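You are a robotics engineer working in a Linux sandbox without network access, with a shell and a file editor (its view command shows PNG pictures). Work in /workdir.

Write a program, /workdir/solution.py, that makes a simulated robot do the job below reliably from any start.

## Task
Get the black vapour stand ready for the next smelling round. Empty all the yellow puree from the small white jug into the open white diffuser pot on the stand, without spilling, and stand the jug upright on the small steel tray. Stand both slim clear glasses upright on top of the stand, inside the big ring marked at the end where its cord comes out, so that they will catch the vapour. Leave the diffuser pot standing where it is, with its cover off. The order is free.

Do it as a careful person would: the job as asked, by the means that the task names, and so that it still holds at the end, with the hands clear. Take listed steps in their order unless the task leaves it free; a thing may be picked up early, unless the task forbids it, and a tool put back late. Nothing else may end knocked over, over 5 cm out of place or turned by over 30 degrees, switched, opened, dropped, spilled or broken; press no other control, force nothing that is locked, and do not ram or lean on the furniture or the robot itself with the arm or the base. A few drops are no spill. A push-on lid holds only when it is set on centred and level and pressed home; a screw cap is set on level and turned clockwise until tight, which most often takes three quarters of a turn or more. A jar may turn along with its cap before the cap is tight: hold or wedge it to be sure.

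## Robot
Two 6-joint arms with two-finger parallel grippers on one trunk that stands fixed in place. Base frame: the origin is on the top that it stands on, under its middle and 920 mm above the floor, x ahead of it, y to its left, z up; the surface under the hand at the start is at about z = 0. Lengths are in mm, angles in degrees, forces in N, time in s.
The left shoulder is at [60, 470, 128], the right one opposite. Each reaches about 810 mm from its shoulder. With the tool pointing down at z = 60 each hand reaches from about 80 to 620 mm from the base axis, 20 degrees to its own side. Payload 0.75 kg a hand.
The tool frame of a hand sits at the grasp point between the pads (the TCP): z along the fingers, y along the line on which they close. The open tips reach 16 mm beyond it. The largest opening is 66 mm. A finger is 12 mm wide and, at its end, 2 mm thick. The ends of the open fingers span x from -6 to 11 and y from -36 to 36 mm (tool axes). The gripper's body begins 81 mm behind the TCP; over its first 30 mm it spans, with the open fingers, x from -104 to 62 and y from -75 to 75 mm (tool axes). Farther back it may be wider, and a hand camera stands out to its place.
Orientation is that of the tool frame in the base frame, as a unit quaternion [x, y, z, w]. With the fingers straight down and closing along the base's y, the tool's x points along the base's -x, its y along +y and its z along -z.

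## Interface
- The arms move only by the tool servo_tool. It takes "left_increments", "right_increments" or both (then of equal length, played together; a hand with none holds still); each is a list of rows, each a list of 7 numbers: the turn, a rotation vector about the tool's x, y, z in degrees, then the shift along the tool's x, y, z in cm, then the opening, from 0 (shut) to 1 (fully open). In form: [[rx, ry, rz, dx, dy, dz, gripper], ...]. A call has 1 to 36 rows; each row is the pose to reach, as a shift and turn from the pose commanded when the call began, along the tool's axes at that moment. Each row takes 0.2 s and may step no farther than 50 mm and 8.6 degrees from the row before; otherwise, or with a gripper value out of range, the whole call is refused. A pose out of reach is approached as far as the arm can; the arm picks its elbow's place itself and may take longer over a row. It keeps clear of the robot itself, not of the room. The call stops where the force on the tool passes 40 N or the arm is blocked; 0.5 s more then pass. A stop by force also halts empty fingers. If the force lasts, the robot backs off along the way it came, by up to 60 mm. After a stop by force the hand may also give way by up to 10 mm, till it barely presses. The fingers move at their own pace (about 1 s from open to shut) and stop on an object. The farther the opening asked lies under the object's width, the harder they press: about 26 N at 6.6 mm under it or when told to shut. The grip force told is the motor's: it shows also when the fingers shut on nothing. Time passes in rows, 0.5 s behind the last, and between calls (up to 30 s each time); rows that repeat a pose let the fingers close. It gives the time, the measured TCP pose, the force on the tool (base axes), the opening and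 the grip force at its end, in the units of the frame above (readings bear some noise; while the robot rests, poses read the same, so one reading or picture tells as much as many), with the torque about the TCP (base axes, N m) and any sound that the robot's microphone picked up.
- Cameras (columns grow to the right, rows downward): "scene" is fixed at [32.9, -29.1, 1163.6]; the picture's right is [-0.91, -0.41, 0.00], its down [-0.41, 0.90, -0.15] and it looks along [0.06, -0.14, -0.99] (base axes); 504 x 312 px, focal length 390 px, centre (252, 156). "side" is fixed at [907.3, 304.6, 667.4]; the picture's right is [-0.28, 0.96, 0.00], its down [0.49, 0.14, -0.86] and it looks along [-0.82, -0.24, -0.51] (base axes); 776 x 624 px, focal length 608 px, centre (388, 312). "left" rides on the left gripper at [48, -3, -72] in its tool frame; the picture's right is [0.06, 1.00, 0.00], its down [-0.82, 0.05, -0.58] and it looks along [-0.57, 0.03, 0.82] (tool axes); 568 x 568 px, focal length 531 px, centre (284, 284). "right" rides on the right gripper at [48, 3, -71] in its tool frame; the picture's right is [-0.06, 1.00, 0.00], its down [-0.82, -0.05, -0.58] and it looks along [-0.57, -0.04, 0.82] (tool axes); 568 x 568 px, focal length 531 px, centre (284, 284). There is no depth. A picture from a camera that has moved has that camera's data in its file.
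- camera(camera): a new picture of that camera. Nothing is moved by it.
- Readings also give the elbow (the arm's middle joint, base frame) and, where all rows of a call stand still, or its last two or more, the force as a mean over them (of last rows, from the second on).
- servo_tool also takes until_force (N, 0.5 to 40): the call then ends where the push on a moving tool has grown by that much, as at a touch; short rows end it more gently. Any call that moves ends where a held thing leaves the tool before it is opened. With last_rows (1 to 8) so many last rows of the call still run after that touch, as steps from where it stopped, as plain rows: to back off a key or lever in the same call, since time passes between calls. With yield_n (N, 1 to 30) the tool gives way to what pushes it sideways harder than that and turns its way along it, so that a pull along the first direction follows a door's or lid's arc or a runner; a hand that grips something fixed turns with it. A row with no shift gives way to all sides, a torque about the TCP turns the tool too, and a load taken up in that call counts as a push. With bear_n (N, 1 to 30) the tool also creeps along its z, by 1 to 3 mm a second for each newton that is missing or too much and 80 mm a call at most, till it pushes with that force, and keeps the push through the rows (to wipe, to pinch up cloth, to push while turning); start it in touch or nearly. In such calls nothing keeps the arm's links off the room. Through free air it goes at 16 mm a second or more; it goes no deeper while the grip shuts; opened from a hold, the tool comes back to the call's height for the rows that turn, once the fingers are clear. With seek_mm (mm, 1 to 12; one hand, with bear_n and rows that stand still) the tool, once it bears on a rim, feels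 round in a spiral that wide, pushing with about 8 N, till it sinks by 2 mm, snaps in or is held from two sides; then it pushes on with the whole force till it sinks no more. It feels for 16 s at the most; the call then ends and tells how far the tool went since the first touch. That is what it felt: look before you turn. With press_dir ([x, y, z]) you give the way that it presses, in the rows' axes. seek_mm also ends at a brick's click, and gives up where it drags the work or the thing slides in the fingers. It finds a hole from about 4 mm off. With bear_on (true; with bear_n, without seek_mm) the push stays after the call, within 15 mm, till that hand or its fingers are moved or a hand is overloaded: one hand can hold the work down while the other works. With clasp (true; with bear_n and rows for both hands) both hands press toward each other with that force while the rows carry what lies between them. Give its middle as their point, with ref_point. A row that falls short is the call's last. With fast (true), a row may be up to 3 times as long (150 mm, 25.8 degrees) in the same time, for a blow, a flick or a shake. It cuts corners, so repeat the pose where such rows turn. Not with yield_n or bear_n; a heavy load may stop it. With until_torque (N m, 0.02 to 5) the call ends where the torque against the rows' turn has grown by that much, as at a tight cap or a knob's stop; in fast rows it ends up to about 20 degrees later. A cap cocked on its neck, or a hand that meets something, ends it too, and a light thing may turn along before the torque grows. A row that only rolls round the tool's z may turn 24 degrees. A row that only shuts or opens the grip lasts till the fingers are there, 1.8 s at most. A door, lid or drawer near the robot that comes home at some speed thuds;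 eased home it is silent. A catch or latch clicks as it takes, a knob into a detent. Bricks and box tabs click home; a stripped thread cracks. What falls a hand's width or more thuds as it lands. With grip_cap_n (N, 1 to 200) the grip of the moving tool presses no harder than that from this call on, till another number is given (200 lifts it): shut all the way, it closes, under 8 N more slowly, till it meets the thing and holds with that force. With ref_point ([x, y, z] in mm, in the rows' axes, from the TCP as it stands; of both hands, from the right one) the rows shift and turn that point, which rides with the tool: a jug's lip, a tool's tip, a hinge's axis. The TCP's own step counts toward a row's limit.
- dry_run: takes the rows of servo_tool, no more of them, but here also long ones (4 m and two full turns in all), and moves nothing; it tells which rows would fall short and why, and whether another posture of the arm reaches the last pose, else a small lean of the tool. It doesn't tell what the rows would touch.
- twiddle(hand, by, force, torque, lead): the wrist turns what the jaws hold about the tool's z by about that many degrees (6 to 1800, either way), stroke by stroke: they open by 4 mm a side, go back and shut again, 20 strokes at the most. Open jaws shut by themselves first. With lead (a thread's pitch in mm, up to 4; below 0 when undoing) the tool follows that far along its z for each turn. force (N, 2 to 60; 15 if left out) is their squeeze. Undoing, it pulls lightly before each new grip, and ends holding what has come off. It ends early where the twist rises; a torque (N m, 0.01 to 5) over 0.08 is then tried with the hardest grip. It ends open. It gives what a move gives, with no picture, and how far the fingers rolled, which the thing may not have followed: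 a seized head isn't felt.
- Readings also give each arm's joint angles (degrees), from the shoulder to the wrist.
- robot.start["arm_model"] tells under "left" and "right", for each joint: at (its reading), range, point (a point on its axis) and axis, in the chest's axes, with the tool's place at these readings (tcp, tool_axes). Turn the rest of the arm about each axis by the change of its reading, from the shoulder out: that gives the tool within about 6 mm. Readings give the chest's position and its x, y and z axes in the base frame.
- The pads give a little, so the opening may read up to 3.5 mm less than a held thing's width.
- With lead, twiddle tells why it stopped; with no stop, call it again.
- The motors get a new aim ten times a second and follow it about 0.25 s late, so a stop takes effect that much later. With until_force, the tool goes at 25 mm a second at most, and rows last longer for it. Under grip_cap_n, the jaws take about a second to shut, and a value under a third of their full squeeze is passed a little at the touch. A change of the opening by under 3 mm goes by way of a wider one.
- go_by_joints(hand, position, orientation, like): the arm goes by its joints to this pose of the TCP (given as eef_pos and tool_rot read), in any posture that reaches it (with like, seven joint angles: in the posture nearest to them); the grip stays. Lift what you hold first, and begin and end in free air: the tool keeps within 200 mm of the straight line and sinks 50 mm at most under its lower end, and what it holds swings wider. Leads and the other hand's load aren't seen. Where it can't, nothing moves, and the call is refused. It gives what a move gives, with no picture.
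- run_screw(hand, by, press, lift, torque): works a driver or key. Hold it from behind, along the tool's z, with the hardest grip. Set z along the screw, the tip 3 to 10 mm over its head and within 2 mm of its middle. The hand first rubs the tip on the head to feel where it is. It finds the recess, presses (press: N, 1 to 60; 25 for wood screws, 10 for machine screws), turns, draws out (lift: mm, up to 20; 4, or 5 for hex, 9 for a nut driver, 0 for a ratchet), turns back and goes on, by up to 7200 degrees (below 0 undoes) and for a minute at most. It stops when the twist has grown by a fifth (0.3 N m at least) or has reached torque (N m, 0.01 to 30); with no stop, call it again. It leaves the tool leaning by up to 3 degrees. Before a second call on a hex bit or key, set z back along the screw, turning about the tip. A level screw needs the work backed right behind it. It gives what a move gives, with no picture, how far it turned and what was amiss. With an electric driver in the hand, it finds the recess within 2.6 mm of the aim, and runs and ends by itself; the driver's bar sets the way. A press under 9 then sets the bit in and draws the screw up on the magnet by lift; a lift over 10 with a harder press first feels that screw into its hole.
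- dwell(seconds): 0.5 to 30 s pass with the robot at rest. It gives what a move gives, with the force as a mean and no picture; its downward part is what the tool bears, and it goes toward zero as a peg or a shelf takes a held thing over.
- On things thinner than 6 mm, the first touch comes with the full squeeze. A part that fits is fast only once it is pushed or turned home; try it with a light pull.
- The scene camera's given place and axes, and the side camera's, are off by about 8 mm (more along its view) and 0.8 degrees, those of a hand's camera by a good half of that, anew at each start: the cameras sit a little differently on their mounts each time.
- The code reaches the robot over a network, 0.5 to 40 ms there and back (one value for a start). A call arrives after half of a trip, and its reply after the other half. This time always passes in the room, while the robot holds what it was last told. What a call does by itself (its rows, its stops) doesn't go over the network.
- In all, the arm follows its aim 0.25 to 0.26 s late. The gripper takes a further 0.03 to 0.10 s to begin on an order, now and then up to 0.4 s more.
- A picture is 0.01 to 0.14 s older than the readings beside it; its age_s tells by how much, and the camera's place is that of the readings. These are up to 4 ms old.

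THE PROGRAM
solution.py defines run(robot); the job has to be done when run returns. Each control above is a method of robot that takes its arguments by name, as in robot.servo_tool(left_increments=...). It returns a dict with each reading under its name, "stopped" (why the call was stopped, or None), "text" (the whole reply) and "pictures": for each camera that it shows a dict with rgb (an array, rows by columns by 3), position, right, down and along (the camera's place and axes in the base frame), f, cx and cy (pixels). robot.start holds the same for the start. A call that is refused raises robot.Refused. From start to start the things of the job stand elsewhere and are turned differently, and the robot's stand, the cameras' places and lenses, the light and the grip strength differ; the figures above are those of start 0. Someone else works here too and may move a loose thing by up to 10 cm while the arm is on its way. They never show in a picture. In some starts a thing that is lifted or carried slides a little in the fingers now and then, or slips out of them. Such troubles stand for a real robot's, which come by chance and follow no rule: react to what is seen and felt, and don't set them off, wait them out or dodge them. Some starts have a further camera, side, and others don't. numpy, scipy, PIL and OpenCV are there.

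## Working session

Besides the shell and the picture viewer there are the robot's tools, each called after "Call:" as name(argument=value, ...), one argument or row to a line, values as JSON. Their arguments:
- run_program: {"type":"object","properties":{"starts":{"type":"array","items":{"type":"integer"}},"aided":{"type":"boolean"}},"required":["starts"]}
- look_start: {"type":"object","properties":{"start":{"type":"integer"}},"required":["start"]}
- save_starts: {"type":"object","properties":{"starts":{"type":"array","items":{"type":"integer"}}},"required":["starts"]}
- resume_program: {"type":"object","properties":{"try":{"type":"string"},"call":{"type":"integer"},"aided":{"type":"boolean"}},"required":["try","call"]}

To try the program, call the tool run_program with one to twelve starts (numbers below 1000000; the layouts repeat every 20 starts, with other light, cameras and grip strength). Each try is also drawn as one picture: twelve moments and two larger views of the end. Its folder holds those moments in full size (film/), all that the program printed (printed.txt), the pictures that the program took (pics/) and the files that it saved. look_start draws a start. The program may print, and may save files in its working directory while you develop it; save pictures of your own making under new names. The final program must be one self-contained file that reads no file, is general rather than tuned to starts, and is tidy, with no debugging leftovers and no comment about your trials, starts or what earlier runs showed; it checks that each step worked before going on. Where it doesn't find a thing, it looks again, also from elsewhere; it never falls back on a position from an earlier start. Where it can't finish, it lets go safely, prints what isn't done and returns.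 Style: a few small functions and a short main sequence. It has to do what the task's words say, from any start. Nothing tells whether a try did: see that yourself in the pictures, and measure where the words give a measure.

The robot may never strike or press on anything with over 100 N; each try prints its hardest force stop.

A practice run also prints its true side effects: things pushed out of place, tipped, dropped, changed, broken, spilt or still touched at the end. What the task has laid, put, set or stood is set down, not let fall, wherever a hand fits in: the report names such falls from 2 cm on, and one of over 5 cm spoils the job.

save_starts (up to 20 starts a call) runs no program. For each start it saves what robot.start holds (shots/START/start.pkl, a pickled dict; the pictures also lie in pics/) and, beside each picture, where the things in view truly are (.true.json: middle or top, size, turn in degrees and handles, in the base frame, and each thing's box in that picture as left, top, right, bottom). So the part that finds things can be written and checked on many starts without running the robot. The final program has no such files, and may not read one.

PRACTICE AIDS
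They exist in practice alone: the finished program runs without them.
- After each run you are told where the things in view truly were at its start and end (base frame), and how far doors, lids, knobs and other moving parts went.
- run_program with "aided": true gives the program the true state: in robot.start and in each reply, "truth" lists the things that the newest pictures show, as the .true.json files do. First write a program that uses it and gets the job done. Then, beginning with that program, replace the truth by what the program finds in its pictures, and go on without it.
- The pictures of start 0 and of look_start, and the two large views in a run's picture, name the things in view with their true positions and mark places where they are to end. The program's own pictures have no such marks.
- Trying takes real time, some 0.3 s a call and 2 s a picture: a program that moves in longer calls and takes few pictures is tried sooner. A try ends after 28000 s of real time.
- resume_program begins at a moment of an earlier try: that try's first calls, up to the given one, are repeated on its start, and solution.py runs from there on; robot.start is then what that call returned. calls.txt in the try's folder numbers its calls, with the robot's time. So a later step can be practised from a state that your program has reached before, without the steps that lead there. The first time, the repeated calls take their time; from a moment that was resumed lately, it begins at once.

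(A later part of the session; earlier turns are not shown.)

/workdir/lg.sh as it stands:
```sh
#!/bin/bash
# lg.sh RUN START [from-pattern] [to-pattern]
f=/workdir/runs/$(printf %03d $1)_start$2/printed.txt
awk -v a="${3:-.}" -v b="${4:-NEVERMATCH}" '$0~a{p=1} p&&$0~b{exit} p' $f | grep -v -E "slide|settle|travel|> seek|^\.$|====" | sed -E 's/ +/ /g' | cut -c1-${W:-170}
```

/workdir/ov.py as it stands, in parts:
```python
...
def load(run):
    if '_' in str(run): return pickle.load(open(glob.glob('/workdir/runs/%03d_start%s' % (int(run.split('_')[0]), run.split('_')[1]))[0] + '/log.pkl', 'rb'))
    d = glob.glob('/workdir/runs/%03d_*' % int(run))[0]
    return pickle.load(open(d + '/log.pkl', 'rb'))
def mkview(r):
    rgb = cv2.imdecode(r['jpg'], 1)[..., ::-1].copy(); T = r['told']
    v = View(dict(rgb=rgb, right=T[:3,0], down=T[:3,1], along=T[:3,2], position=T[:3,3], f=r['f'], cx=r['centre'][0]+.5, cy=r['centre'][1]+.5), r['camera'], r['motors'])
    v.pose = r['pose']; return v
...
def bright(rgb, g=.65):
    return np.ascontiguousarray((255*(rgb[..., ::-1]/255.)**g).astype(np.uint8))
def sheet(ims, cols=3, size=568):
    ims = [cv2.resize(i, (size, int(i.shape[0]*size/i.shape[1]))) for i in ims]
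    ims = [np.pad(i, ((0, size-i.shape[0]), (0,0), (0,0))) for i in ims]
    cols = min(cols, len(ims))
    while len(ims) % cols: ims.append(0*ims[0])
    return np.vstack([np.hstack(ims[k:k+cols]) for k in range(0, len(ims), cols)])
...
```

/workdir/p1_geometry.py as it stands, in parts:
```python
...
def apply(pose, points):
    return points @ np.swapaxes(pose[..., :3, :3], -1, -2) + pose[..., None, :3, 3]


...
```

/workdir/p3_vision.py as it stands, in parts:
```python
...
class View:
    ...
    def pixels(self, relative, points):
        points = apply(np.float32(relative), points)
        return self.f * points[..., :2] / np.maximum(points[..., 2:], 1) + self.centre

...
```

Call:
run_program(
  starts=[22,24,25,6,7,8],
  aided=true,
)

```text
start 22: the program ran to its end; ended at 300 s after 230 calls; force stops 0; side effects: none; picture: runs/010_start22/film.png
truly, at the start (base frame, mm): milk jug middle [49.0, -176.0, 50.0], turned -89.0 degrees; mist diffuser middle [305.0, 78.0, 114.0], turned 165.0 degrees; catch tray top [253.0, -124.0, 4.0], turned -170.0 degrees; aroma glass middle [73.0, 82.0, 49.0], turned 17.0 degrees; second vapour ring top [296.0, 123.0, 75.0], turned -90.0 degrees; aroma glass middle [8.0, 261.0, 49.0], turned -163.0 degrees; black photo camera middle [275.0, -468.0, 56.0], turned -165.0 degrees; diffuser cover middle [480.0, 430.0, 52.0], turned -90.0 degrees; black vapour stand middle [296.0, 230.0, 43.0], turned -90.0 degrees; water test tube middle [591.0, 459.0, 54.0], turned -92.0 degrees; water test tube middle [590.0, 432.0, 54.0], turned -92.0 degrees; pear juice test tube middle [592.0, 487.0, 54.0], turned -92.0 degrees; water test tube middle [606.0, -451.0, 54.0], turned -91.0 degrees;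 water test tube middle [607.0, -424.0, 54.0], turned -91.0 degrees; pencil middle [280.0, 725.0, 4.0], turned -2.0 degrees; black vapour stand cord middle [456.0, -386.0, -48.0]
truly, at the end (base frame, mm): milk jug middle [221.0, -140.0, 54.0], turned -171.0 degrees; mist diffuser middle [305.0, 78.0, 114.0], turned 165.0 degrees; catch tray top [253.0, -124.0, 4.0], turned -170.0 degrees; aroma glass middle [349.0, 155.0, 124.0], turned 27.0 degrees; second vapour ring top [296.0, 123.0, 75.0], turned -90.0 degrees; aroma glass middle [252.0, 149.0, 124.0], turned -153.0 degrees; black photo camera middle [275.0, -468.0, 56.0], turned -165.0 degrees; diffuser cover middle [480.0, 430.0, 52.0], turned -90.0 degrees; black vapour stand middle [296.0, 230.0, 43.0], turned -90.0 degrees; water test tube middle [591.0, 459.0, 54.0], turned -92.0 degrees; pear juice test tube middle [592.0, 487.0, 54.0], turned -92.0 degrees; water test tube middle [590.0, 432.0, 54.0], turned -92.0 degrees; lime syrup test tube middle [614.0, 458.0, 54.0], turned -92.0 degrees; cherry juice test tube middle [615.0, 486.0, 54.0], turned -92.0 degrees; water test tube middle [606.0, -451.0, 54.0], turned -91.0 degrees; lime syrup test tube middle [613.0, 431.0, 54.0], turned -92.0 degrees
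truly, parts that move: second mist switch turns from 0 (shut) to 50 (open) degrees: -0 at the start, -0 to -0 on the way, -0 at the end; first mist switch turns from 0 (shut) to 50 (open) degrees: -0 at the start, -0 to -0 on the way, -0 at the end
======================================================================================================================================================================================================================================================================================================================================================================================================================================================================================================================================================================================================================================================================================================================================================================================================================================================================================================================================================================================================================================================================================================================================================================================================================================================================================================================================================================================================================================================================================================================================================================================================================================================================================================================================================================================================================================================================================================================================================================================================================================================================================================================================================================================================================================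=============================================================================================================================================================================================================================================================================================================================================================

start 24: the program ran to its end; ended at 515 s after 424 calls; force stops 0; side effects: none; picture: runs/010_start24/film.png
truly, at the start (base frame, mm): milk jug middle [56.0, -119.0, 50.0], turned 161.0 degrees; mist diffuser middle [356.0, 13.0, 114.0], turned -64.0 degrees; catch tray top [256.0, -149.0, 4.0], turned 68.0 degrees; aroma glass middle [88.0, 17.0, 49.0], turned 2.0 degrees; second vapour ring top [296.0, 73.0, 75.0], turned -90.0 degrees; aroma glass middle [89.0, 96.0, 49.0], turned -54.0 degrees; black photo camera middle [275.0, -518.0, 56.0], turned -165.0 degrees; diffuser cover middle [480.0, 380.0, 52.0], turned -90.0 degrees; pencil middle [280.0, 675.0, 4.0], turned -2.0 degrees; pear juice test tube middle [592.0, 437.0, 54.0], turned -92.0 degrees; water test tube middle [591.0, 409.0, 54.0], turned -92.0 degrees; water test tube middle [590.0, 382.0, 54.0], turned -92.0 degrees; black vapour stand cord middle [456.0, -436.0, -48.0]; black vapour stand middle [296.0, 180.0, 43.0], turned -90.0 degrees; water test tube middle [607.0, -474.0, 54.0], turned -91.0 degrees; black tasting cup middle [585.0, 556.0, 50.0], turned -90.0 degrees
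truly, at the end (base frame, mm): milk jug middle [235.0, -151.0, 54.0], turned 130.0 degrees; mist diffuser middle [356.0, 13.0, 114.0], turned -64.0 degrees; catch tray top [256.0, -149.0, 4.0], turned 68.0 degrees; aroma glass middle [243.0, 44.0, 124.0], turned 13.0 degrees; second vapour ring top [296.0, 73.0, 75.0], turned -90.0 degrees; aroma glass middle [308.0, 122.0, 124.0], turned -43.0 degrees; black photo camera middle [275.0, -518.0, 56.0], turned -165.0 degrees; diffuser cover middle [480.0, 380.0, 52.0], turned -90.0 degrees; pencil middle [280.0, 675.0, 4.0], turned -2.0 degrees; pear juice test tube middle [592.0, 437.0, 54.0], turned -92.0 degrees; water test tube middle [591.0, 409.0, 54.0], turned -92.0 degrees; black vapour stand cord middle [456.0, -436.0, -48.0]; water test tube middle [607.0, -474.0, 54.0], turned -91.0 degrees; water test tube middle [606.0, -501.0, 54.0], turned -91.0 degrees; water test tube middle [590.0, 382.0, 54.0], turned -92.0 degrees; black vapour stand middle [296.0, 180.0, 43.0], turned -90.0 degrees
truly, parts that move: second mist switch turns from 0 (shut) to 50 (open) degrees: -0 at the start, -0 to -0 on the way, -0 at the end; first mist switch turns from 0 (shut) to 50 (open) degrees: -0 at the start, -0 to -0 on the way, -0 at the end
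================================================================================================================================================================================================================================================================================================================================================================================================================================================================================================================================================================================================================================================================================================================================================================================================================================================================================================================================================================================================================================================================================================================================================================================================================================================================================================================================================================================================================================================================================================================================================================================================================================================================================================================================================================================================================================================================================================================================================================================================================================================================================================================================================================================================================================================================================================================================================================================================================================================================================================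===================================================================================================

start 25: the program ran to its end; ended at 283 s after 218 calls; force stops 0; side effects: spilled 9 ml or g; something was spilt; picture: runs/010_start25/film.png
truly, at the start (base frame, mm): milk jug middle [95.0, -235.0, 50.0], turned 134.0 degrees; mist diffuser middle [302.0, 153.0, 114.0], turned 146.0 degrees; catch tray top [261.0, -219.0, 4.0], turned 177.0 degrees; aroma glass middle [103.0, 28.0, 49.0], turned -72.0 degrees; second vapour ring top [296.0, 73.0, 75.0], turned -90.0 degrees; aroma glass middle [31.0, 112.0, 49.0], turned 115.0 degrees; black photo camera middle [275.0, -518.0, 56.0], turned -165.0 degrees; diffuser cover middle [480.0, 380.0, 52.0], turned -90.0 degrees; first mist switch middle [187.0, 280.0, 30.0], turned to -0.0 degrees (shut 0.0, open 50.0); pencil middle [280.0, 675.0, 4.0], turned -2.0 degrees; pear juice test tube middle [592.0, 437.0, 54.0], turned -92.0 degrees; water test tube middle [591.0, 409.0, 54.0], turned -92.0 degrees; black vapour stand middle [296.0, 180.0, 43.0], turned -90.0 degrees; water test tube middle [590.0, 382.0, 54.0], turned -92.0 degrees; black vapour stand cord middle [456.0, -436.0, -48.0]; water test tube middle [607.0, -474.0, 54.0], turned -91.0 degrees
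truly, at the end (base frame, mm): milk jug middle [238.0, -189.0, 54.0], turned 117.0 degrees; mist diffuser middle [302.0, 153.0, 114.0], turned 146.0 degrees; aroma glass middle [254.0, 48.0, 124.0], turned -61.0 degrees; second vapour ring top [296.0, 73.0, 75.0], turned -90.0 degrees; aroma glass middle [341.0, 85.0, 124.0], turned 165.0 degrees; black photo camera middle [275.0, -518.0, 56.0], turned -165.0 degrees; diffuser cover middle [480.0, 380.0, 52.0], turned -90.0 degrees; first mist switch middle [187.0, 280.0, 30.0], turned to -0.0 degrees (shut 0.0, open 50.0); pencil middle [280.0, 675.0, 4.0], turned -2.0 degrees; pear juice test tube middle [592.0, 437.0, 54.0], turned -92.0 degrees; water test tube middle [591.0, 409.0, 54.0], turned -92.0 degrees; water test tube middle [590.0, 382.0, 54.0], turned -92.0 degrees; black tasting cup middle [585.0, 556.0, 50.0], turned -90.0 degrees; black vapour stand middle [296.0, 180.0, 43.0], turned -90.0 degrees; black vapour stand cord middle [456.0, -436.0, -48.0]; water test tube middle [607.0, -474.0, 54.0], turned -91.0 degrees
truly, parts that move: first mist switch turns from 0 (shut) to 50 (open) degrees: -0 at the start, -0 to -0 on the way, -0 at the end; second mist switch turns from 0 (shut) to 50 (open) degrees: -0 at the start, -0 to -0 on the way, -0 at the end
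================================================================================================================================================================================================================================================================================================================================================================================================================================================================================================================================================================================================================================================================================================================================================================================================================================================================================================================================================================================================================================================================================================================================================================================================================================================================================================================================================================================================================================================================================================================================================================================================================================================================================================================================================================================================================================================================================================================================================================================================================================================================================================================================================================================================================================================================================================================================================================================================================================================================================================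===================================================================================================

start 6: the program ran to its end; ended at 381 s after 289 calls; force stops 0; side effects: none; picture: runs/010_start6/film.png
truly, at the start (base frame, mm): milk jug middle [135.0, -265.0, 50.0], turned -97.0 degrees; mist diffuser middle [295.0, -41.0, 114.0], turned 112.0 degrees; catch tray top [260.0, -260.0, 4.0], turned -90.0 degrees; aroma glass middle [149.0, -74.0, 49.0], turned 101.0 degrees; second vapour ring top [296.0, -27.0, 75.0], turned -90.0 degrees; aroma glass middle [133.0, 128.0, 49.0], turned -111.0 degrees; pencil middle [280.0, 575.0, 4.0], turned -2.0 degrees; diffuser cover middle [480.0, 280.0, 52.0], turned -90.0 degrees; grinder catch tray middle [260.0, -260.0, 7.0], turned -90.0 degrees; black tasting cup middle [585.0, 456.0, 50.0], turned -90.0 degrees; judge 3 score sheet middle [321.0, 725.0, 3.0]; judge 3 clipboard middle [330.0, 725.0, 7.0], turned -89.0 degrees; pear juice test tube middle [592.0, 337.0, 54.0], turned -92.0 degrees; water test tube middle [591.0, 309.0, 54.0], turned -92.0 degrees; first mist switch middle [187.0, 180.0, 30.0], turned to -0.0 degrees (shut 0.0, open 50.0); cherry juice test tube middle [615.0, 336.0, 54.0], turned -92.0 degrees
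truly, at the end (base frame, mm): milk jug middle [247.0, -274.0, 54.0], turned 160.0 degrees; mist diffuser middle [295.0, -41.0, 114.0], turned 112.0 degrees; catch tray top [260.0, -260.0, 4.0], turned -90.0 degrees; aroma glass middle [226.0, -17.0, 124.0], turned 113.0 degrees; second vapour ring top [296.0, -27.0, 75.0], turned -90.0 degrees; aroma glass middle [273.0, 39.0, 124.0], turned -140.0 degrees; black photo camera middle [275.0, -618.0, 56.0], turned -165.0 degrees; pencil middle [280.0, 575.0, 4.0], turned -2.0 degrees; diffuser cover middle [480.0, 280.0, 52.0], turned -90.0 degrees; grinder catch tray middle [260.0, -260.0, 7.0], turned -90.0 degrees; black tasting cup middle [585.0, 456.0, 50.0], turned -90.0 degrees; black vapour stand cord middle [456.0, -536.0, -48.0]; judge 3 score sheet middle [321.0, 725.0, 3.0]; judge 3 clipboard middle [330.0, 725.0, 7.0], turned -89.0 degrees; pear juice test tube middle [592.0, 337.0, 54.0], turned -92.0 degrees; pear juice test tube middle [607.0, -546.0, 54.0], turned -91.0 degrees
truly, parts that move: first mist switch turns from 0 (shut) to 50 (open) degrees: -0 at the start, -0 to -0 on the way, -0 at the end; second mist switch turns from 0 (shut) to 50 (open) degrees: -0 at the start, -0 to -0 on the way, -0 at the end
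================================================================================================================================================================================================================================================================================================================================================================================================================================================================================================================================================================================================================================================================================================================================================================================================================================================================================================================================================================================================================================================================================================================================================================================================================================================================================================================================================================================================================================================================================================================================================================================================================================================================================================================================================================================================================================================================================================================================================================================================================================================================================================================================================================================================================================================================================================================================================================================================================================================================================================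===================================================================================================

start 7: the program ran to its end; ended at 319 s after 250 calls; force stops 0; side effects: none; picture: runs/010_start7/film.png
truly, at the start (base frame, mm): milk jug middle [43.0, 239.0, 50.0], turned -99.0 degrees; mist diffuser middle [-150.0, 129.0, 114.0], turned 121.0 degrees; catch tray top [-157.0, 366.0, 4.0], turned 169.0 degrees; aroma glass middle [10.0, 135.0, 49.0], turned 140.0 degrees; second vapour ring top [-196.0, 77.0, 75.0], turned 90.0 degrees; aroma glass middle [98.0, 70.0, 49.0], turned -67.0 degrees
truly, at the end (base frame, mm): milk jug middle [43.0, 239.0, 50.0], turned -99.0 degrees; mist diffuser middle [-150.0, 129.0, 114.0], turned 121.0 degrees; catch tray top [-157.0, 366.0, 4.0], turned 169.0 degrees; aroma glass middle [-235.0, 104.0, 124.0], turned 71.0 degrees; second vapour ring top [-196.0, 77.0, 75.0], turned 90.0 degrees; aroma glass middle [-185.0, 53.0, 124.0], turned -76.0 degrees
truly, parts that move: second mist switch turns from 0 (shut) to 50 (open) degrees: -0 at the start, -0 to -0 on the way, -0 at the end; first mist switch turns from 0 (shut) to 50 (open) degrees: -0 at the start, -0 to -0 on the way, -0 at the end
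================================================================================================================================================================================================================================================================================================================================================================================================================================================================================================================================================================================================================================================================================================================================================================================================================================================================================================================================================================================================================================================================================================================================================================================================================================================================================================================================================================================================================================================================================================================================================================================================================================================================================================================================================================================================================================================================================================================================================================================================================================================================================================================================================================================================================================================================================================================================================================================================================================================================================================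===================================================================================================

start 8: the program ran to its end; ended at 3135 s after 2836 calls; force stops 0; side effects: aroma glass tipped; aroma glass was dropped, not set down; aroma glass was let fall 6 cm into its place; picture: runs/010_start8/film.png
truly, at the start (base frame, mm): milk jug middle [86.0, -180.0, 50.0], turned -135.0 degrees; mist diffuser middle [263.0, 169.0, 114.0], turned -152.0 degrees; catch tray top [259.0, -122.0, 4.0], turned -112.0 degrees; aroma glass middle [69.0, 106.0, 49.0], turned -176.0 degrees; second vapour ring top [296.0, 123.0, 75.0], turned -90.0 degrees; aroma glass middle [-3.0, 246.0, 49.0], turned 146.0 degrees; black photo camera middle [275.0, -468.0, 56.0], turned -165.0 degrees; diffuser cover middle [480.0, 430.0, 52.0], turned -90.0 degrees; black vapour stand middle [296.0, 230.0, 43.0], turned -90.0 degrees; water test tube middle [591.0, 459.0, 54.0], turned -92.0 degrees; pear juice test tube middle [592.0, 487.0, 54.0], turned -92.0 degrees; water test tube middle [590.0, 432.0, 54.0], turned -92.0 degrees; water test tube middle [606.0, -451.0, 54.0], turned -91.0 degrees; water test tube middle [607.0, -424.0, 54.0], turned -91.0 degrees; pencil middle [280.0, 725.0, 4.0], turned -2.0 degrees; black vapour stand cord middle [456.0, -386.0, -48.0]
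truly, at the end (base frame, mm): milk jug middle [275.0, -115.0, 54.0], turned 57.0 degrees; mist diffuser middle [263.0, 169.0, 114.0], turned -152.0 degrees; catch tray top [259.0, -122.0, 4.0], turned -112.0 degrees; aroma glass middle [67.0, 35.0, 18.0], turned 178.0 degrees; second vapour ring top [296.0, 123.0, 75.0], turned -90.0 degrees; aroma glass middle [264.0, 83.0, 124.0], turned 157.0 degrees; black photo camera middle [275.0, -468.0, 56.0], turned -165.0 degrees; diffuser cover middle [480.0, 430.0, 52.0], turned -90.0 degrees; black vapour stand middle [296.0, 230.0, 43.0], turned -90.0 degrees; water test tube middle [591.0, 459.0, 54.0], turned -92.0 degrees; water test tube middle [590.0, 432.0, 54.0], turned -92.0 degrees; pear juice test tube middle [592.0, 487.0, 54.0], turned -92.0 degrees; water test tube middle [606.0, -451.0, 54.0], turned -91.0 degrees; water test tube middle [607.0, -424.0, 54.0], turned -91.0 degrees; black vapour stand cord middle [456.0, -386.0, -48.0]; pear juice test tube middle [607.0, -396.0, 54.0], turned -91.0 degrees
truly, parts that move: second mist switch turns from 0 (shut) to 50 (open) degrees: -0 at the start, -0 to -0 on the way, -0 at the end; first mist switch turns from 0 (shut) to 50 (open) degrees: -0 at the start, -0 to -0 on the way, -0 at the end; judge 3 clipboard clip turns from 0 (shut) to 34 (open) degrees: 1.2 at the start, 1.2 to 1.2 on the way, 1.2 at the end
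================================================================================================================================================================================================================================================================================================================================================================================================================================================================================================================================================================================================================================================================================================================================================================================================================================================================================================================================================================================================================================================================================================================================================================================================================================================================================================================================================================================================================================================================================================================================================================================================================================================================================================================================================================================================================================================================================================================================================================================================================================================================================================================================================================================================================================================================================================================================================================================================================================================================================================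===================================================================================================
```

```bash
cd /workdir; grep -H -E "STOPPED|TEXT|NOT DONE|^[a-z].*: |Error" runs/010_*/printed.txt | sed -E 's/ +/ /g; s/printed.txt//' | cut -c1-200
```

```text
runs/010_start24/:find the things: the pictures of the pot and the jug do not agree
runs/010_start24/:stand the second glass in the ring: the second glass is not in the fingers
runs/010_start6/:find the things: the pictures of the pot and the jug do not agree
runs/010_start7/:empty the jug and stand it on the tray: the jug is no longer where it was
runs/010_start7/:empty the jug and stand it on the tray: the jug is no longer where it was
runs/010_start7/:empty the jug and stand it on the tray: the jug is no longer where it was
runs/010_start7/:empty the jug and stand it on the tray: the jug is no longer where it was
runs/010_start7/:empty the jug and stand it on the tray: the jug is no longer where it was
runs/010_start7/:empty the jug and stand it on the tray: the jug is no longer where it was
runs/010_start7/:NOT DONE: empty the jug and stand it on the tray
runs/010_start8/: 288 457 #223 STOPPED stopped in row 8 (left hand): the held thing left the tool; the commanded pose is now the measured one | [0.4, -3.9, 5.3] [-0.9, -0.4, -1.2]
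runs/010_start8/:stand the first glass in the ring: the left arm was stopped: stopped in row 8 (left hand): the held thing left the tool; the commanded pose is now the measured one
runs/010_start8/:stand the first glass in the ring: the first glass was not seen
runs/010_start8/:stand the first glass in the ring: the first glass was not seen
runs/010_start8/:stand the first glass in the ring: the first glass was not seen
runs/010_start8/:stand the first glass in the ring: the first glass was not seen
runs/010_start8/:stand the first glass in the ring: the first glass is no longer where it was
runs/010_start8/:NOT DONE: stand the first glass in the ring
```

```bash
cd /workdir; awk '/serve_glass  first/{p=1} p' runs/010_start8/printed.txt | sed -E 's/ +/ /g' | cut -c1-170 | sed -n 7,48p; echo; awk '/serve_glass  second/{p=1} p' runs/010_start24/printed.txt | sed -E 's/ +/ /g' | cut -c1-170 | sed -n 1,50p | grep -v settle
```

```text
 274 439 #212 > grasp left first glass (67.7 107.8 0.0 y-80 t0.0) (3.0 0.0 72.0 y180 t180.0) [88.7 1.2 93.9 -0. 84.9 8.7]
 278 443 #214 travel left [88.7 1.2 93.9 -0. 84.9 8.7] at [ 68.8 104.1 196. ]
 279 444 #215 jaws w 66.0 f 0.1
 280 445 #216 slide to [ 68.3 104.8 152. ] err [0.3 0.4 0.3] F [1.0, -1.4, 6.4] w 66.0
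 280 445 #216 settle err [-0.3 -0.4 0.3 -0.1 -0.5 -0.1] bias [0. 0. 0. 0. 0. 0.]
 280 445 #216 > sight left first glass (67.7 107.8 0.0 y-80 t0.0) (3.0 0.0 72.0 y180 t180.0)
 280 446 #217 refine [left@48] glass (67.7 107.8 0.0 y-80 t0.0) [12 12 0] -> [0.42 (70.2 110.0 0.0 y-80 t0.0)]
 281 447 #218 slide to [ 70.7 107.1 107. ] err [-0.2 0.4 -0.2] F [-0.8, -1.5, 6.5] w 66.0
 281 447 #218 settle err [-0.4 0.2 -0.2 -0. -0.2 -0.1] bias [0. 0. 0. 0. 0. 0.]
 281 447 #218 > sight left first glass (70.2 110.0 0.0 y-80 t0.0) (3.0 0.0 72.0 y180 t180.0)
 281 448 #219 refine [left@49] glass (70.2 110.0 0.0 y-80 t0.0) [12 12 0] -> [0.33 (70.2 110.9 0.0 y-80 t0.0)]
 283 450 #220 slide to [ 70.7 107.9 72. ] err [ 0.3 0.3 -0.5] F [0.3, -2.8, 6.5] w 66.0
 283 450 #220 settle err [-0.2 -0.3 -0.5 0.2 -0.3 0.2] bias [0. 0. 0. 0. 0. 0.]
 285 452 #221 jaws w 34.9 f 33.3
 285 452 #221 > lift left
 286 454 #222 slide to [ 70.8 108.4 100.4] err [ -0.1 4.5 -16.9] F [0.4, 1.2, -9.6] w 34.9
 288 457 #223 STOPPED stopped in row 8 (left hand): the held thing left the tool; the commanded pose is now the measured one | [0.4, -3.9, 5.3] [-0.9, -0.4, -1.2]
 288 457 #223 ! lift the left arm was stopped: stopped in row 8 (left hand): the held thing left the tool; the commanded pose is now the measured one
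 288 457 #223 ! serve_glass the left arm was stopped: stopped in row 8 (left hand): the held thing left the tool; the commanded pose is now the measured one
stand the first glass in the ring: the left arm was stopped: stopped in row 8 (left hand): the held thing left the tool; the commanded pose is now the measured one
 288 457 #223 > let_go left
 290 458 #224 jaws w 65.9 f 0.1
 291 459 #225 slide to [ 68.3 104.8 152. ] err [ 0.9 -0.1 -0.9] F [1.0, -6.2, 6.0] w 65.9
 292 460 #226 slide to [ 68.3 104.8 200. ] err [ -0.3 0.3 -15.3] F [1.1, -0.1, -7.9] w 65.9
 293 461 #227 slide to [ 68.3 104.8 200. ] err [-0.1 -0.1 -3.4] F [-0.4, 0.0, -8.8] w 65.9
 293 461 #227 settle err [ 0.2 0.1 -3.4 0.1 -0.7 0.1] bias [ 0.2 -0.2 10.5 -1.2 -0. -0.1]
 294 462 #228 jaws w 65.9 f 0.1
 294 462 #228 > serve_glass first glass
 294 462 #228 > find first glass
 294 463 #228 > seek first glass arr55297
 296 464 #229 travel left [ 86.5 5.2 80.4 7. 107.7 27.9] at [ 57.3 130.3 246.2]
 296 465 #230 TRUTH aroma glass (67.0, 35.0, 18.0) 178.0 92
 296 465 #230 search [left@50] glass arr3296 -> [[0.11 (52.0 45.7 0.0 y0 t0.0)] [0.09 (173.9 71.4 0.0 y0 t0.0)] [0.05 (62.7 82.7 0.0 y0 t0.0)]]
 297 467 #231 travel left [ 94.4 10.2 73.8 5.3 110.1 20.6] at [ 16.7 111.8 246.1]
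 297 468 #232 search [left@51] glass arr754 -> [[0.07 (23.7 78.0 0.0 y0 t0.0)] [0.06 (0.3 64.2 0.0 y0 t0.0)] [0.06 (40.6 57.4 0.0 y0 t0.0)]]
 298 469 #233 travel left [ 95. -3.2 90.7 1.4 107.4 5.2] at [ 30. 175.8 242.8]
 298 470 #234 search [left@52] glass arr957 -> [[0.09 (-5.7 210.8 0.0 y0 t0.0)] [0.05 (-40.6 208.5 0.0 y0 t0.0)] [0.03 (-40.7 178.6 0.0 y0 t0.0)]]
 300 472 #235 travel left [ 79.5 -0.8 87.9 1.2 107.9 4.8] at [108.7 172. 246.7]
 300 473 #236 search [left@53] glass arr364 -> [[0.05 (157.1 129.2 0.0 y0 t0.0)] [0.04 (164.2 84.1 0.0 y0 t0.0)] [0.04 (190.3 72.4 75.0 y0 t0.0)]]
 301 475 #237 travel left [102. 1.3 85.3 7.1 106.7 28.3] at [-27.3 164.2 247. ]
 301 476 #238 search [left@54] glass arr533 -> [[0.07 (12.4 216.1 0.0 y0 t0.0)] [0.07 (-23.4 73.7 0.0 y0 t0.0)] [0.06 (-50.3 47.8 0.0 y0 t0.0)]]
 303 477 #239 travel left [ 86.6 -15.4 103.3 3.1 106.8 12.1] at [ 61.3 238.5 246.6]

 354 539 #273 > serve_glass second glass
 354 539 #273 > find second glass
 354 539 #273 > seek second glass arr54148
 356 540 #274 travel left [ 75.7 36.3 33.1 -0. 110.6 45.7] at [185.9 -19.6 232.9]
 356 541 #275 search [left@58] glass arr3043 -> [[0.22 (263.9 -54.6 0.0 y0 t0.0)] [0.20 (234.7 -34.3 75.0 y0 t0.0)] [0.17 (227.0 -30.3 75.0 y0 t0.0)]]
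 359 543 #277 travel left [ 68. 33.9 37.4 0. 108.7 -7. ] at [247.4 0.3 216.8]
 359 544 #278 search [left@59] glass arr317 2 -> [[0.20 (287.0 -67.4 0.0 y0 t0.0)] [0.12 (235.1 -48.0 0.0 y0 t0.0)]]
 362 546 #280 travel left [ 0. -19. 91. 0. 109. 0.] at [306.4 468.7 319.7]
 364 548 #282 travel right [ 65.5 14.7 67.5 12.1 107.2 53.1] at [190.6 -94.2 247.1]
 364 549 #283 search [right@60] glass arr613 -> [[0.26 (187.0 -153.5 0.0 y0 t0.0)] [0.25 (212.0 -90.3 0.0 y0 t0.0)] [0.13 (163.2 -15.5 0.0 y0 t0.0)]]
 366 551 #284 travel right [63.8 -1.3 88.5 13.6 99.3 65.3] at [ 165.1 -149.7 240.2]
 366 552 #285 search [right@61] glass arr317 2 -> [[0.31 (180.8 -167.6 0.0 y0 t0.0)] [0.21 (203.8 -177.7 0.0 y0 t0.0)]]
 366 553 #285 > grasp right second glass (180.8 -167.6 0.0 y0 t0.0) (-2.6 -0.0 70.5 y0 t150.0) [ 94.1 -9.6 111.2 -30.2 81.9 -80.6]
 372 558 #289 travel right [ 94.1 -9.6 111.2 -30.2 81.9 -80.6] at [ 138.6 -166.8 190.7]
 374 558 #290 jaws w 65.5 f 0.1
 375 560 #291 slide to [ 138.2 -167.6 139.8] err [ 0.3 -0.3 1. ] F [0.1, 0.2, 5.1] w 65.5
 375 560 #291 > sight right second glass (180.8 -167.6 0.0 y0 t0.0) (-2.6 -0.0 70.5 y0 t150.0)
 375 560 #292 refine [right@62] glass (180.8 -167.6 0.0 y0 t0.0) [12 12 0] -> [0.32 (184.2 -170.9 0.0 y0 t0.0)]
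 376 562 #293 slide to [ 164.1 -170.9 100.8] err [-1.9 -0.4 0.9] F [-1.9, 1.0, 6.6] w 65.5
 376 562 #293 > sight right second glass (184.2 -170.9 0.0 y0 t0.0) (-2.6 -0.0 70.5 y0 t150.0)
 376 562 #294 refine [right@63] glass (184.2 -170.9 0.0 y0 t0.0) [12 12 0] -> [0.30 (192.8 -170.7 0.0 y0 t0.0)]
 378 564 #295 slide to [ 190.2 -170.7 70.5] err [-1.8 -0.2 0.2] F [-1.4, 0.7, 7.0] w 65.5
 380 565 #296 jaws w 0.0 f 26.0
 380 565 #296 ! grasp the second glass is not in the fingers
 380 565 #296 ! serve_glass the second glass is not in the fingers
stand the second glass in the ring: the second glass is not in the fingers
 380 565 #296 > let_go right
 382 567 #297 jaws w 66.3 f 0.0
 385 568 #298 slide to [ 138.2 -167.6 139.8] err [ 1.4 -3.1 -12.8] F [1.1, 1.8, -8.5] w 66.3
 386 570 #299 slide to [ 138.2 -167.6 200. ] err [ 0.3 -0.6 -13.8] F [1.1, 1.8, -7.7] w 66.3
 387 570 #300 slide to [ 138.2 -167.6 200. ] err [-0.6 0.9 -3.3] F [-1.0, 2.1, -7.7] w 66.3
 388 571 #301 jaws w 66.3 f 0.0
 388 571 #301 > serve_glass second glass
 388 571 #301 > find second glass
 388 571 #301 > seek second glass arr54148
 389 573 #302 travel right [ 73.2 -6.6 94.4 -15. 91.6 -92.3] at [ 201.9 -173.4 247. ]
 389 574 #303 search [right@64] glass arr2765 -> [[0.08 (191.5 -137.3 0.0 y0 t0.0)] [0.05 (251.3 -90.3 4.0 y0 t0.0)] [0.03 (238.8 -83.0 4.0 y0 t0.0)]]
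 391 575 #304 travel right [ 72.5 -16.4 104.2 -15. 91.4 -92.9] at [ 192.4 -218.4 244.1]
 391 576 #305 search [right@65] glass arr1197 -> [[0.25 (231.5 -233.5 0.0 y0 t0.0)] [0.02 (19.1 -224.7 0.0 y0 t0.0)] [0.01 (168.3 -306.4 0.0 y0 t0.0)]]
 392 577 #306 travel right [ 59.7 -13. 101.1 -15. 91.8 -90.8] at [ 248.5 -245.8 247.2]
 392 578 #307 search [right@66] glass arr317 2 -> [[0.18 (247.8 -209.6 0.0 y0 t0.0)] [0.12 (230.8 -203.3 0.0 y0 t0.0)]]
 394 579 #308 travel right [ 76.4 4.7 81.1 -14.6 90.6 -104.2] at [ 202.4 -101.9 246.2]
 394 580 #309 search [right@67] glass arr1021 -> [[0.11 (192.5 -50.7 0.0 y0 t0.0)] [0.06 (64.4 -26.0 0.0 y0 t0.0)] [0.04 (219.5 -36.2 75.0 y0 t0.0)]]
 395 582 #310 travel right [ 60.1 -9.7 97.8 -15. 91.9 -90.4] at [ 259.4 -222.6 242.3]
 395 582 #311 search [right@68] glass arr960 -> [[0.35 (281.8 -219.8 4.0 y0 t0.0)] [0.22 (292.7 -187.9 4.0 y0 t0.0)] [0.22 (306.8 -156.6 4.0 y0 t0.0)]]
 396 584 #312 travel right [ 39.7 1.3 85.4 0. 93.3 -125.3] at [ 339.3 -236.7 239.6]
```

```bash
cd /workdir; ls -la runs/010_*/log.pkl | awk '{print $5,$9}'; ls runs/010_start8/pics | wc -l; du -sh runs; df -h . | tail -1; ls runs/010_start8/pics | sed -n 95,110p
```

```text
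17192128 runs/010_start22/log.pkl
39831121 runs/010_start24/log.pkl
18392196 runs/010_start25/log.pkl
24190117 runs/010_start6/log.pkl
16339162 runs/010_start7/log.pkl
230628900 runs/010_start8/log.pkl
1308
997M	runs
/dev/vda        252G  2.7G   79G   4% /
1115_left.json
1115_left.png
111_right.json
111_right.png
1120_right.json
1120_right.png
1123_left.json
1123_left.png
1126_left.json
1126_left.png
1129_left.json
1129_left.png
1131_left.json
1131_left.png
1133_left.json
1133_left.png
```

```bash
cd /workdir; OMP_NUM_THREADS=1 python3 - <<'EOF'
from ov import *
L=load('10_8'); print(len(L['views']))
# keep views that show the lying glass plus the first 60
keep=[]
for n,r in enumerate(L['views']):
    if n<60: keep.append(r); continue
    if r['motors'] is None: continue
    T=r['pose']; p=apply(inv(T),np.array([[67.,35,18]]))[0]; u=r['f']*p[:2]/p[2]
    if p[2]>0 and abs(u[0])<150 and abs(u[1])<200 and len(keep)<100: keep.append(r)
L['views']=keep; pickle.dump(L,open('runs/010_start8/log.pkl','wb')); print(len(keep))
ims=[bright(mkview(keep[n]).rgb) for n in (48,49,50,51,62,75)]
cv2.imwrite('v/ov.png',sheet(ims))
EOF
rm -rf runs/010_start8/pics runs/00[0-9]*/pics
```

```text
650
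100
```

View /workdir/v/ov.png

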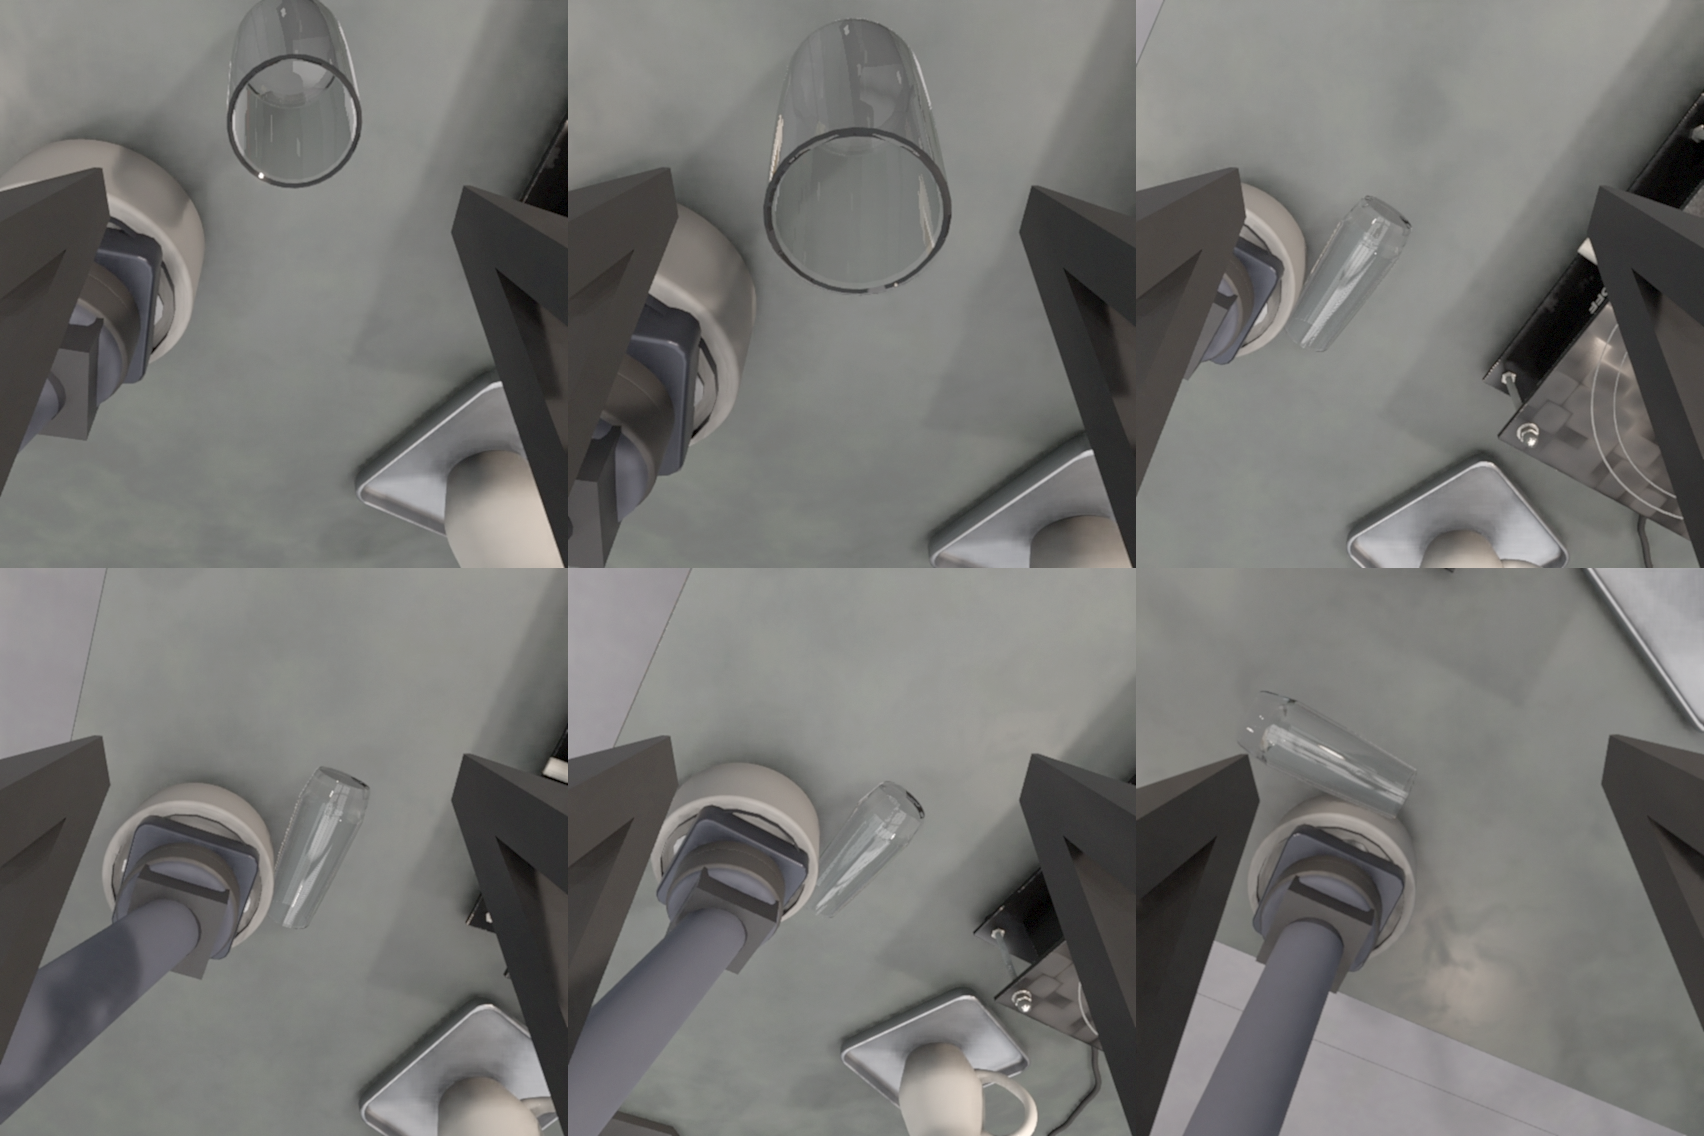

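```bash
cd /workdir; W=400 ./lg.sh 10 25 calibrate "> find" | head -1; awk '/> grasp/{p=1} /> glance  tray/{exit} p' runs/010_start25/printed.txt | sed -E 's/ +/ /g' | cut -c1-170 | grep -v -E "> sight|travel"; ./lg.sh 10 25 "> glance  tray" "serve_glass"
```

```text
 58 116 #52 calibrate pot=(301.6 152.3 75.0 y-1 t0.0) stand=(295.3 179.8 0.0 y-90 t0.0) jug=(109.1 -247.7 0.0 y-47 t0.0) left=[-1.2 -0.1 0. 2.7 0.6 -2.7 -3.4 -0.6 -8.3 -0. -0.5 -0.5] right=[-1.4 -0.1 0.8 4.2 -0.5 -1.8 -1.5 -2.5 3.1 -0.9 -0.2 0.6] scene=[ 0. 0. 0. 0. 0. 0. -5.7 4.3 -4. -0.1 0. 0. ] side=[0. 0. 0. 0. 0. 0. 6.6 0.9 6.7 0.2 0.1 0.1]
 111 192 #74 > grasp right jug (108.1 -248.3 0.0 y-45 t0.0) (-71.0 -0.7 67.7 y-90 t120.0) [149.8 -24.5 139.3 -56.7 89.8 118.9]
 117 198 #77 jaws w 32.8 f 0.1
 119 199 #78 slide to [ 8.4 -246.8 107.7] err [-0. -1.7 0.7] F [-0.2, 0.2, 6.3] w 32.8
 119 199 #78 settle err [-0. 1.2 1.4 -0.5 -0.1 -0.2] bias [0. 0. 0. 0. 0. 0.]
 119 200 #79 refine [right@21] handle (108.1 -248.3 0.0 y-45 t0.0) [12 0 9] -> [0.71 (107.1 -247.3 -0.7 y-45 t0.0)]
 120 201 #80 slide to [ 35.2 -218.4 84.5] err [-0.9 -1.7 0.9] F [-3.0, -0.5, 6.6] w 32.8
 120 201 #80 settle err [-0.2 0.6 2.1 0. -0.2 -0.2] bias [0. 0. 0. 0. 0. 0.]
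 120 203 #81 refine [right@22] handle (107.1 -247.3 -0.7 y-45 t0.0) [12 0 9] -> [0.50 (107.0 -247.2 -1.1 y-45 t0.0)]
 122 205 #82 slide to [ 56.7 -197.1 66.7] err [-1. -0.5 0.7] F [-2.4, 0.0, 6.3] w 32.8
 122 205 #82 settle err [ 0.1 -0.4 1.3 -0.2 0.1 -0.3] bias [0. 0. 0. 0. 0. 0.]
 124 206 #83 jaws w 11.9 f 32.6
 124 206 #83 > lift right
 126 208 #84 slide to [ 57.1 -197.6 96.4] err [ 2.2 -4.2 -9.7] F [0.1, 1.2, -13.3] w 10.8
 128 211 #85 slide to [ 57.1 -197.6 231.9] err [ -0.2 -1. -11.6] F [-1.6, 3.7, -10.2] w 10.8
 128 212 #86 TRUTH milk jug (91.0, -234.0, 202.0) 135.0 5
 128 214 #88 TRUTH milk jug (91.0, -234.0, 202.0) 135.0 4
 128 214 #88 refine [right@23] handle (110.0 -249.7 154.8 y-44 t2.6) [3 0 12] (-71.0 -1.8 68.4 y0 t0.0) -> [0.35 (118.9 -258.2 160.6 y-44 t15.4)]
 128 215 #88 refine [scene@24 side@25] jug (118.9 -258.2 160.6 y-44 t15.4) [4 6 0] (-71.0 -1.8 68.4 y0 t0.0) -> [0.09 (117.0 -267.5 162.2 y-49 t15.4)]
 128 215 #88 feel grip [-67.2 -1.8 80.3] thing (118.9 -258.2 160.6 y-44 t15.4)
 128 215 #88 > pour right
 128 215 #88 > glance pot
 128 216 #89 TRUTH milk jug (91.0, -234.0, 203.0) 134.0 5
 128 218 #90 search [scene@26 side@27] pot arr2121 -> [[0.67 (301.8 152.9 75.0 y0 t0.0)] [0.29 (300.0 161.6 75.0 y0 t0.0)] [0.25 (310.7 151.5 75.0 y0 t0.0)]]
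 137 228 #97 TRUTH milk jug (212.0, 181.0, 203.0) 159.0 20
 137 228 #98 TRUTH milk jug (212.0, 181.0, 202.0) 159.0 20
 137 230 #99 refine [right@28] handle (233.8 171.8 153.3 y-20 t2.3) [3 0 12] (-67.2 -1.8 80.3 y0 t0.0) -> [0.30 (235.7 171.6 165.4 y-20 t3.0)]
 137 230 #99 refine [scene@29 side@30] jug (235.7 171.6 165.4 y-20 t3.0) [4 6 0] (-67.2 -1.8 80.3 y0 t0.0) -> [0.07 (239.0 188.8 164.6 y-1 t3.0)]
 137 230 #99 feel grip [-66.7 -1.8 70.6] thing (235.7 171.6 165.4 y-20 t3.0)
 140 234 #101 slide to [180.7 194.4 258.2] err [ 0.5 3.2 -35.8] F [6.4, 23.1, -3.9] w 10.5
 141 235 #102 slide to [180.7 194.4 258.2] err [ 2.8 1.3 -23.7] F [6.8, 22.6, -3.1] w 10.5
 142 236 #103 slide to [180.7 194.4 258.2] err [ 3. 0.1 -19.7] F [1.3, 2.8, -10.5] w 10.5
 142 237 #104 slide to [180.7 194.4 258.2] err [ 1.3 0.1 -9. ] F [0.4, 4.5, -9.5] w 10.5
 143 238 #105 slide to [180.7 194.4 258.2] err [ 0.8 0.8 -2.5] F [0.9, 3.2, -11.4] w 10.5
 143 238 #105 settle err [-0.7 2.1 -1.6 -0.1 -0.2 -0.2] bias [-4. -6.3 48.3 4.6 -1.1 0.4]
 145 243 #107 slide to [200.6 187.2 267.5] err [-1.9 0.9 1. ] F [5.2, 20.4, -3.1] w 10.5
 145 243 #107 settle err [-1.2 -1.8 -0.9 0.5 0.1 0. ] bias [-3. -8.3 41.5 3.8 -0.7 0.3]
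 147 249 #109 slide to [214.5 182.1 269.7] err [-1.1 -1.9 8. ] F [4.7, 10.9, -0.1] w 10.5
 148 252 #110 slide to [214.5 182.1 269.7] err [-0.2 -1.9 6.4] F [0.1, 3.2, -2.0] w 10.5
 149 255 #111 slide to [214.5 182.1 269.7] err [-0.7 -2.5 4.7] F [-1.0, -2.4, -3.6] w 10.5
 149 257 #112 slide to [214.5 182.1 269.7] err [ 0.4 -2.2 4.7] F [-3.3, -11.6, -2.2] w 10.5
 150 259 #113 slide to [214.5 182.1 269.7] err [ 0.6 -1.5 5.4] F [-2.0, -7.1, 1.4] w 10.5
 150 259 #113 settle err [ 1.5 -5. 2.3 0.3 0.4 0.1] bias [-1.2 -0.9 18.5 1.9 -0.2 -0.2]
 152 265 #115 slide to [230.6 176.2 269.6] err [-0.9 -0.2 2.6] F [-1.1, 2.5, 3.5] w 10.5
 152 265 #115 settle err [-0.8 -2.6 0.1 0.3 0.3 0.3] bias [-0.4 -1.6 12.6 1.5 0.3 0.1]
 153 270 #116 settle err [-0.7 -2.1 -0.3 -0. 0.1 0.5] bias [-0.4 -1.6 12.6 1.5 0.3 0.1]
 154 275 #117 settle err [-0.3 0.9 -0.3 -0.1 -0.1 0.2] bias [-0.4 -1.6 12.6 1.5 0.3 0.1]
 155 278 #118 settle err [-1.6 -0.9 -0.7 0.1 -0. 0.5] bias [-0.4 -1.6 12.6 1.5 0.3 0.1]
 156 280 #119 settle err [-0.9 -0.5 -1.1 -0.3 -0. 0.5] bias [-0.4 -1.6 12.6 1.5 0.3 0.1]
 158 281 #120 settle err [-1.9 0.3 -2.2 -0.2 0. 0.7] bias [-0.4 -1.6 12.6 1.5 0.3 0.1]
 159 282 #121 settle err [-1.6 0.4 -1.9 0. -0. 0.6] bias [-0.4 -1.6 12.6 1.5 0.3 0.1]
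 171 297 #123 > glance tray
 171 298 #124 TRUTH milk jug (213.0, 183.0, 204.0) 160.0 23
 171 300 #125 search [scene@31 side@32] tray arr665 -> [[0.31 (259.8 -219.4 0.0 y-4 t0.0)] [0.21 (261.0 -192.2 0.0 y-3 t0.0)] [0.19 (235.4 -218.2 0.0 y-4 t0.0)]]
 171 300 #125 > put right arr36
 177 308 #130 TRUTH milk jug (249.0, -197.0, 194.0) 109.0 21
 177 309 #131 TRUTH milk jug (249.0, -198.0, 193.0) 109.0 21
 177 310 #132 refine [right@33] handle (258.4 -220.0 154.8 y-71 t1.9) [3 0 12] (-66.7 -1.8 70.6 y0 t0.0) -> [0.25 (257.1 -217.2 142.0 y-71 t2.4)]
 177 311 #132 refine [scene@34 side@35] jug (257.1 -217.2 142.0 y-71 t2.4) [4 6 0] (-66.7 -1.8 70.6 y0 t0.0) -> [0.18 (251.2 -223.2 142.0 y-80 t2.4)]
 177 311 #132 feel grip [-67.9 -1.8 79.6] thing (257.1 -217.2 142.0 y-71 t2.4)
 177 311 #132 > set_down right (259.4 -219.4 4.0 y-70 t0.0)
 187 321 #138 > let_go right
 188 323 #139 jaws w 32.9 f 0.2
 194 328 #143 jaws w 66.1 f 0.1
 194 328 #143 > serve_jug 
 194 328 #143 > find jug
 197 331 #146 TRUTH milk jug (238.0, -189.0, 54.0) 117.0 0
 197 332 #146 search [right@36] jug arr904 -> [[0.70 (244.6 -205.5 4.0 y-63 t0.0)] [0.15 (287.7 -222.1 4.0 y15 t0.0)] [0.14 (247.7 -398.2 0.0 y103 t0.0)]]
 197 332 #146 is_full False
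```

```bash
cd /workdir; OMP_NUM_THREADS=1 python3 - <<'EOF'
from ov import *
L=load('10_25'); ims=[]
for n in (23,24,25,28,29,30,33,34,35):
    r=L['views'][n]; v=mkview(r); im=bright(v.rgb); _,g,T=r['held'][0]
    if r['motors'] is None:
        u=v.pixels(inv(v.pose),(T@inv(g))[None,:3,3]+(0,0,50))[0].astype(int); h=50 if r['camera']=='scene' else 90
        im=np.pad(im,((200,200),(200,200),(0,0)))[u[1]+200-h:u[1]+200+h,u[0]+200-h:u[0]+200+h]
    ims.append(im)
cv2.imwrite('v/ov.png',sheet(ims,3,480))
EOF
```

```text
(no output)
```

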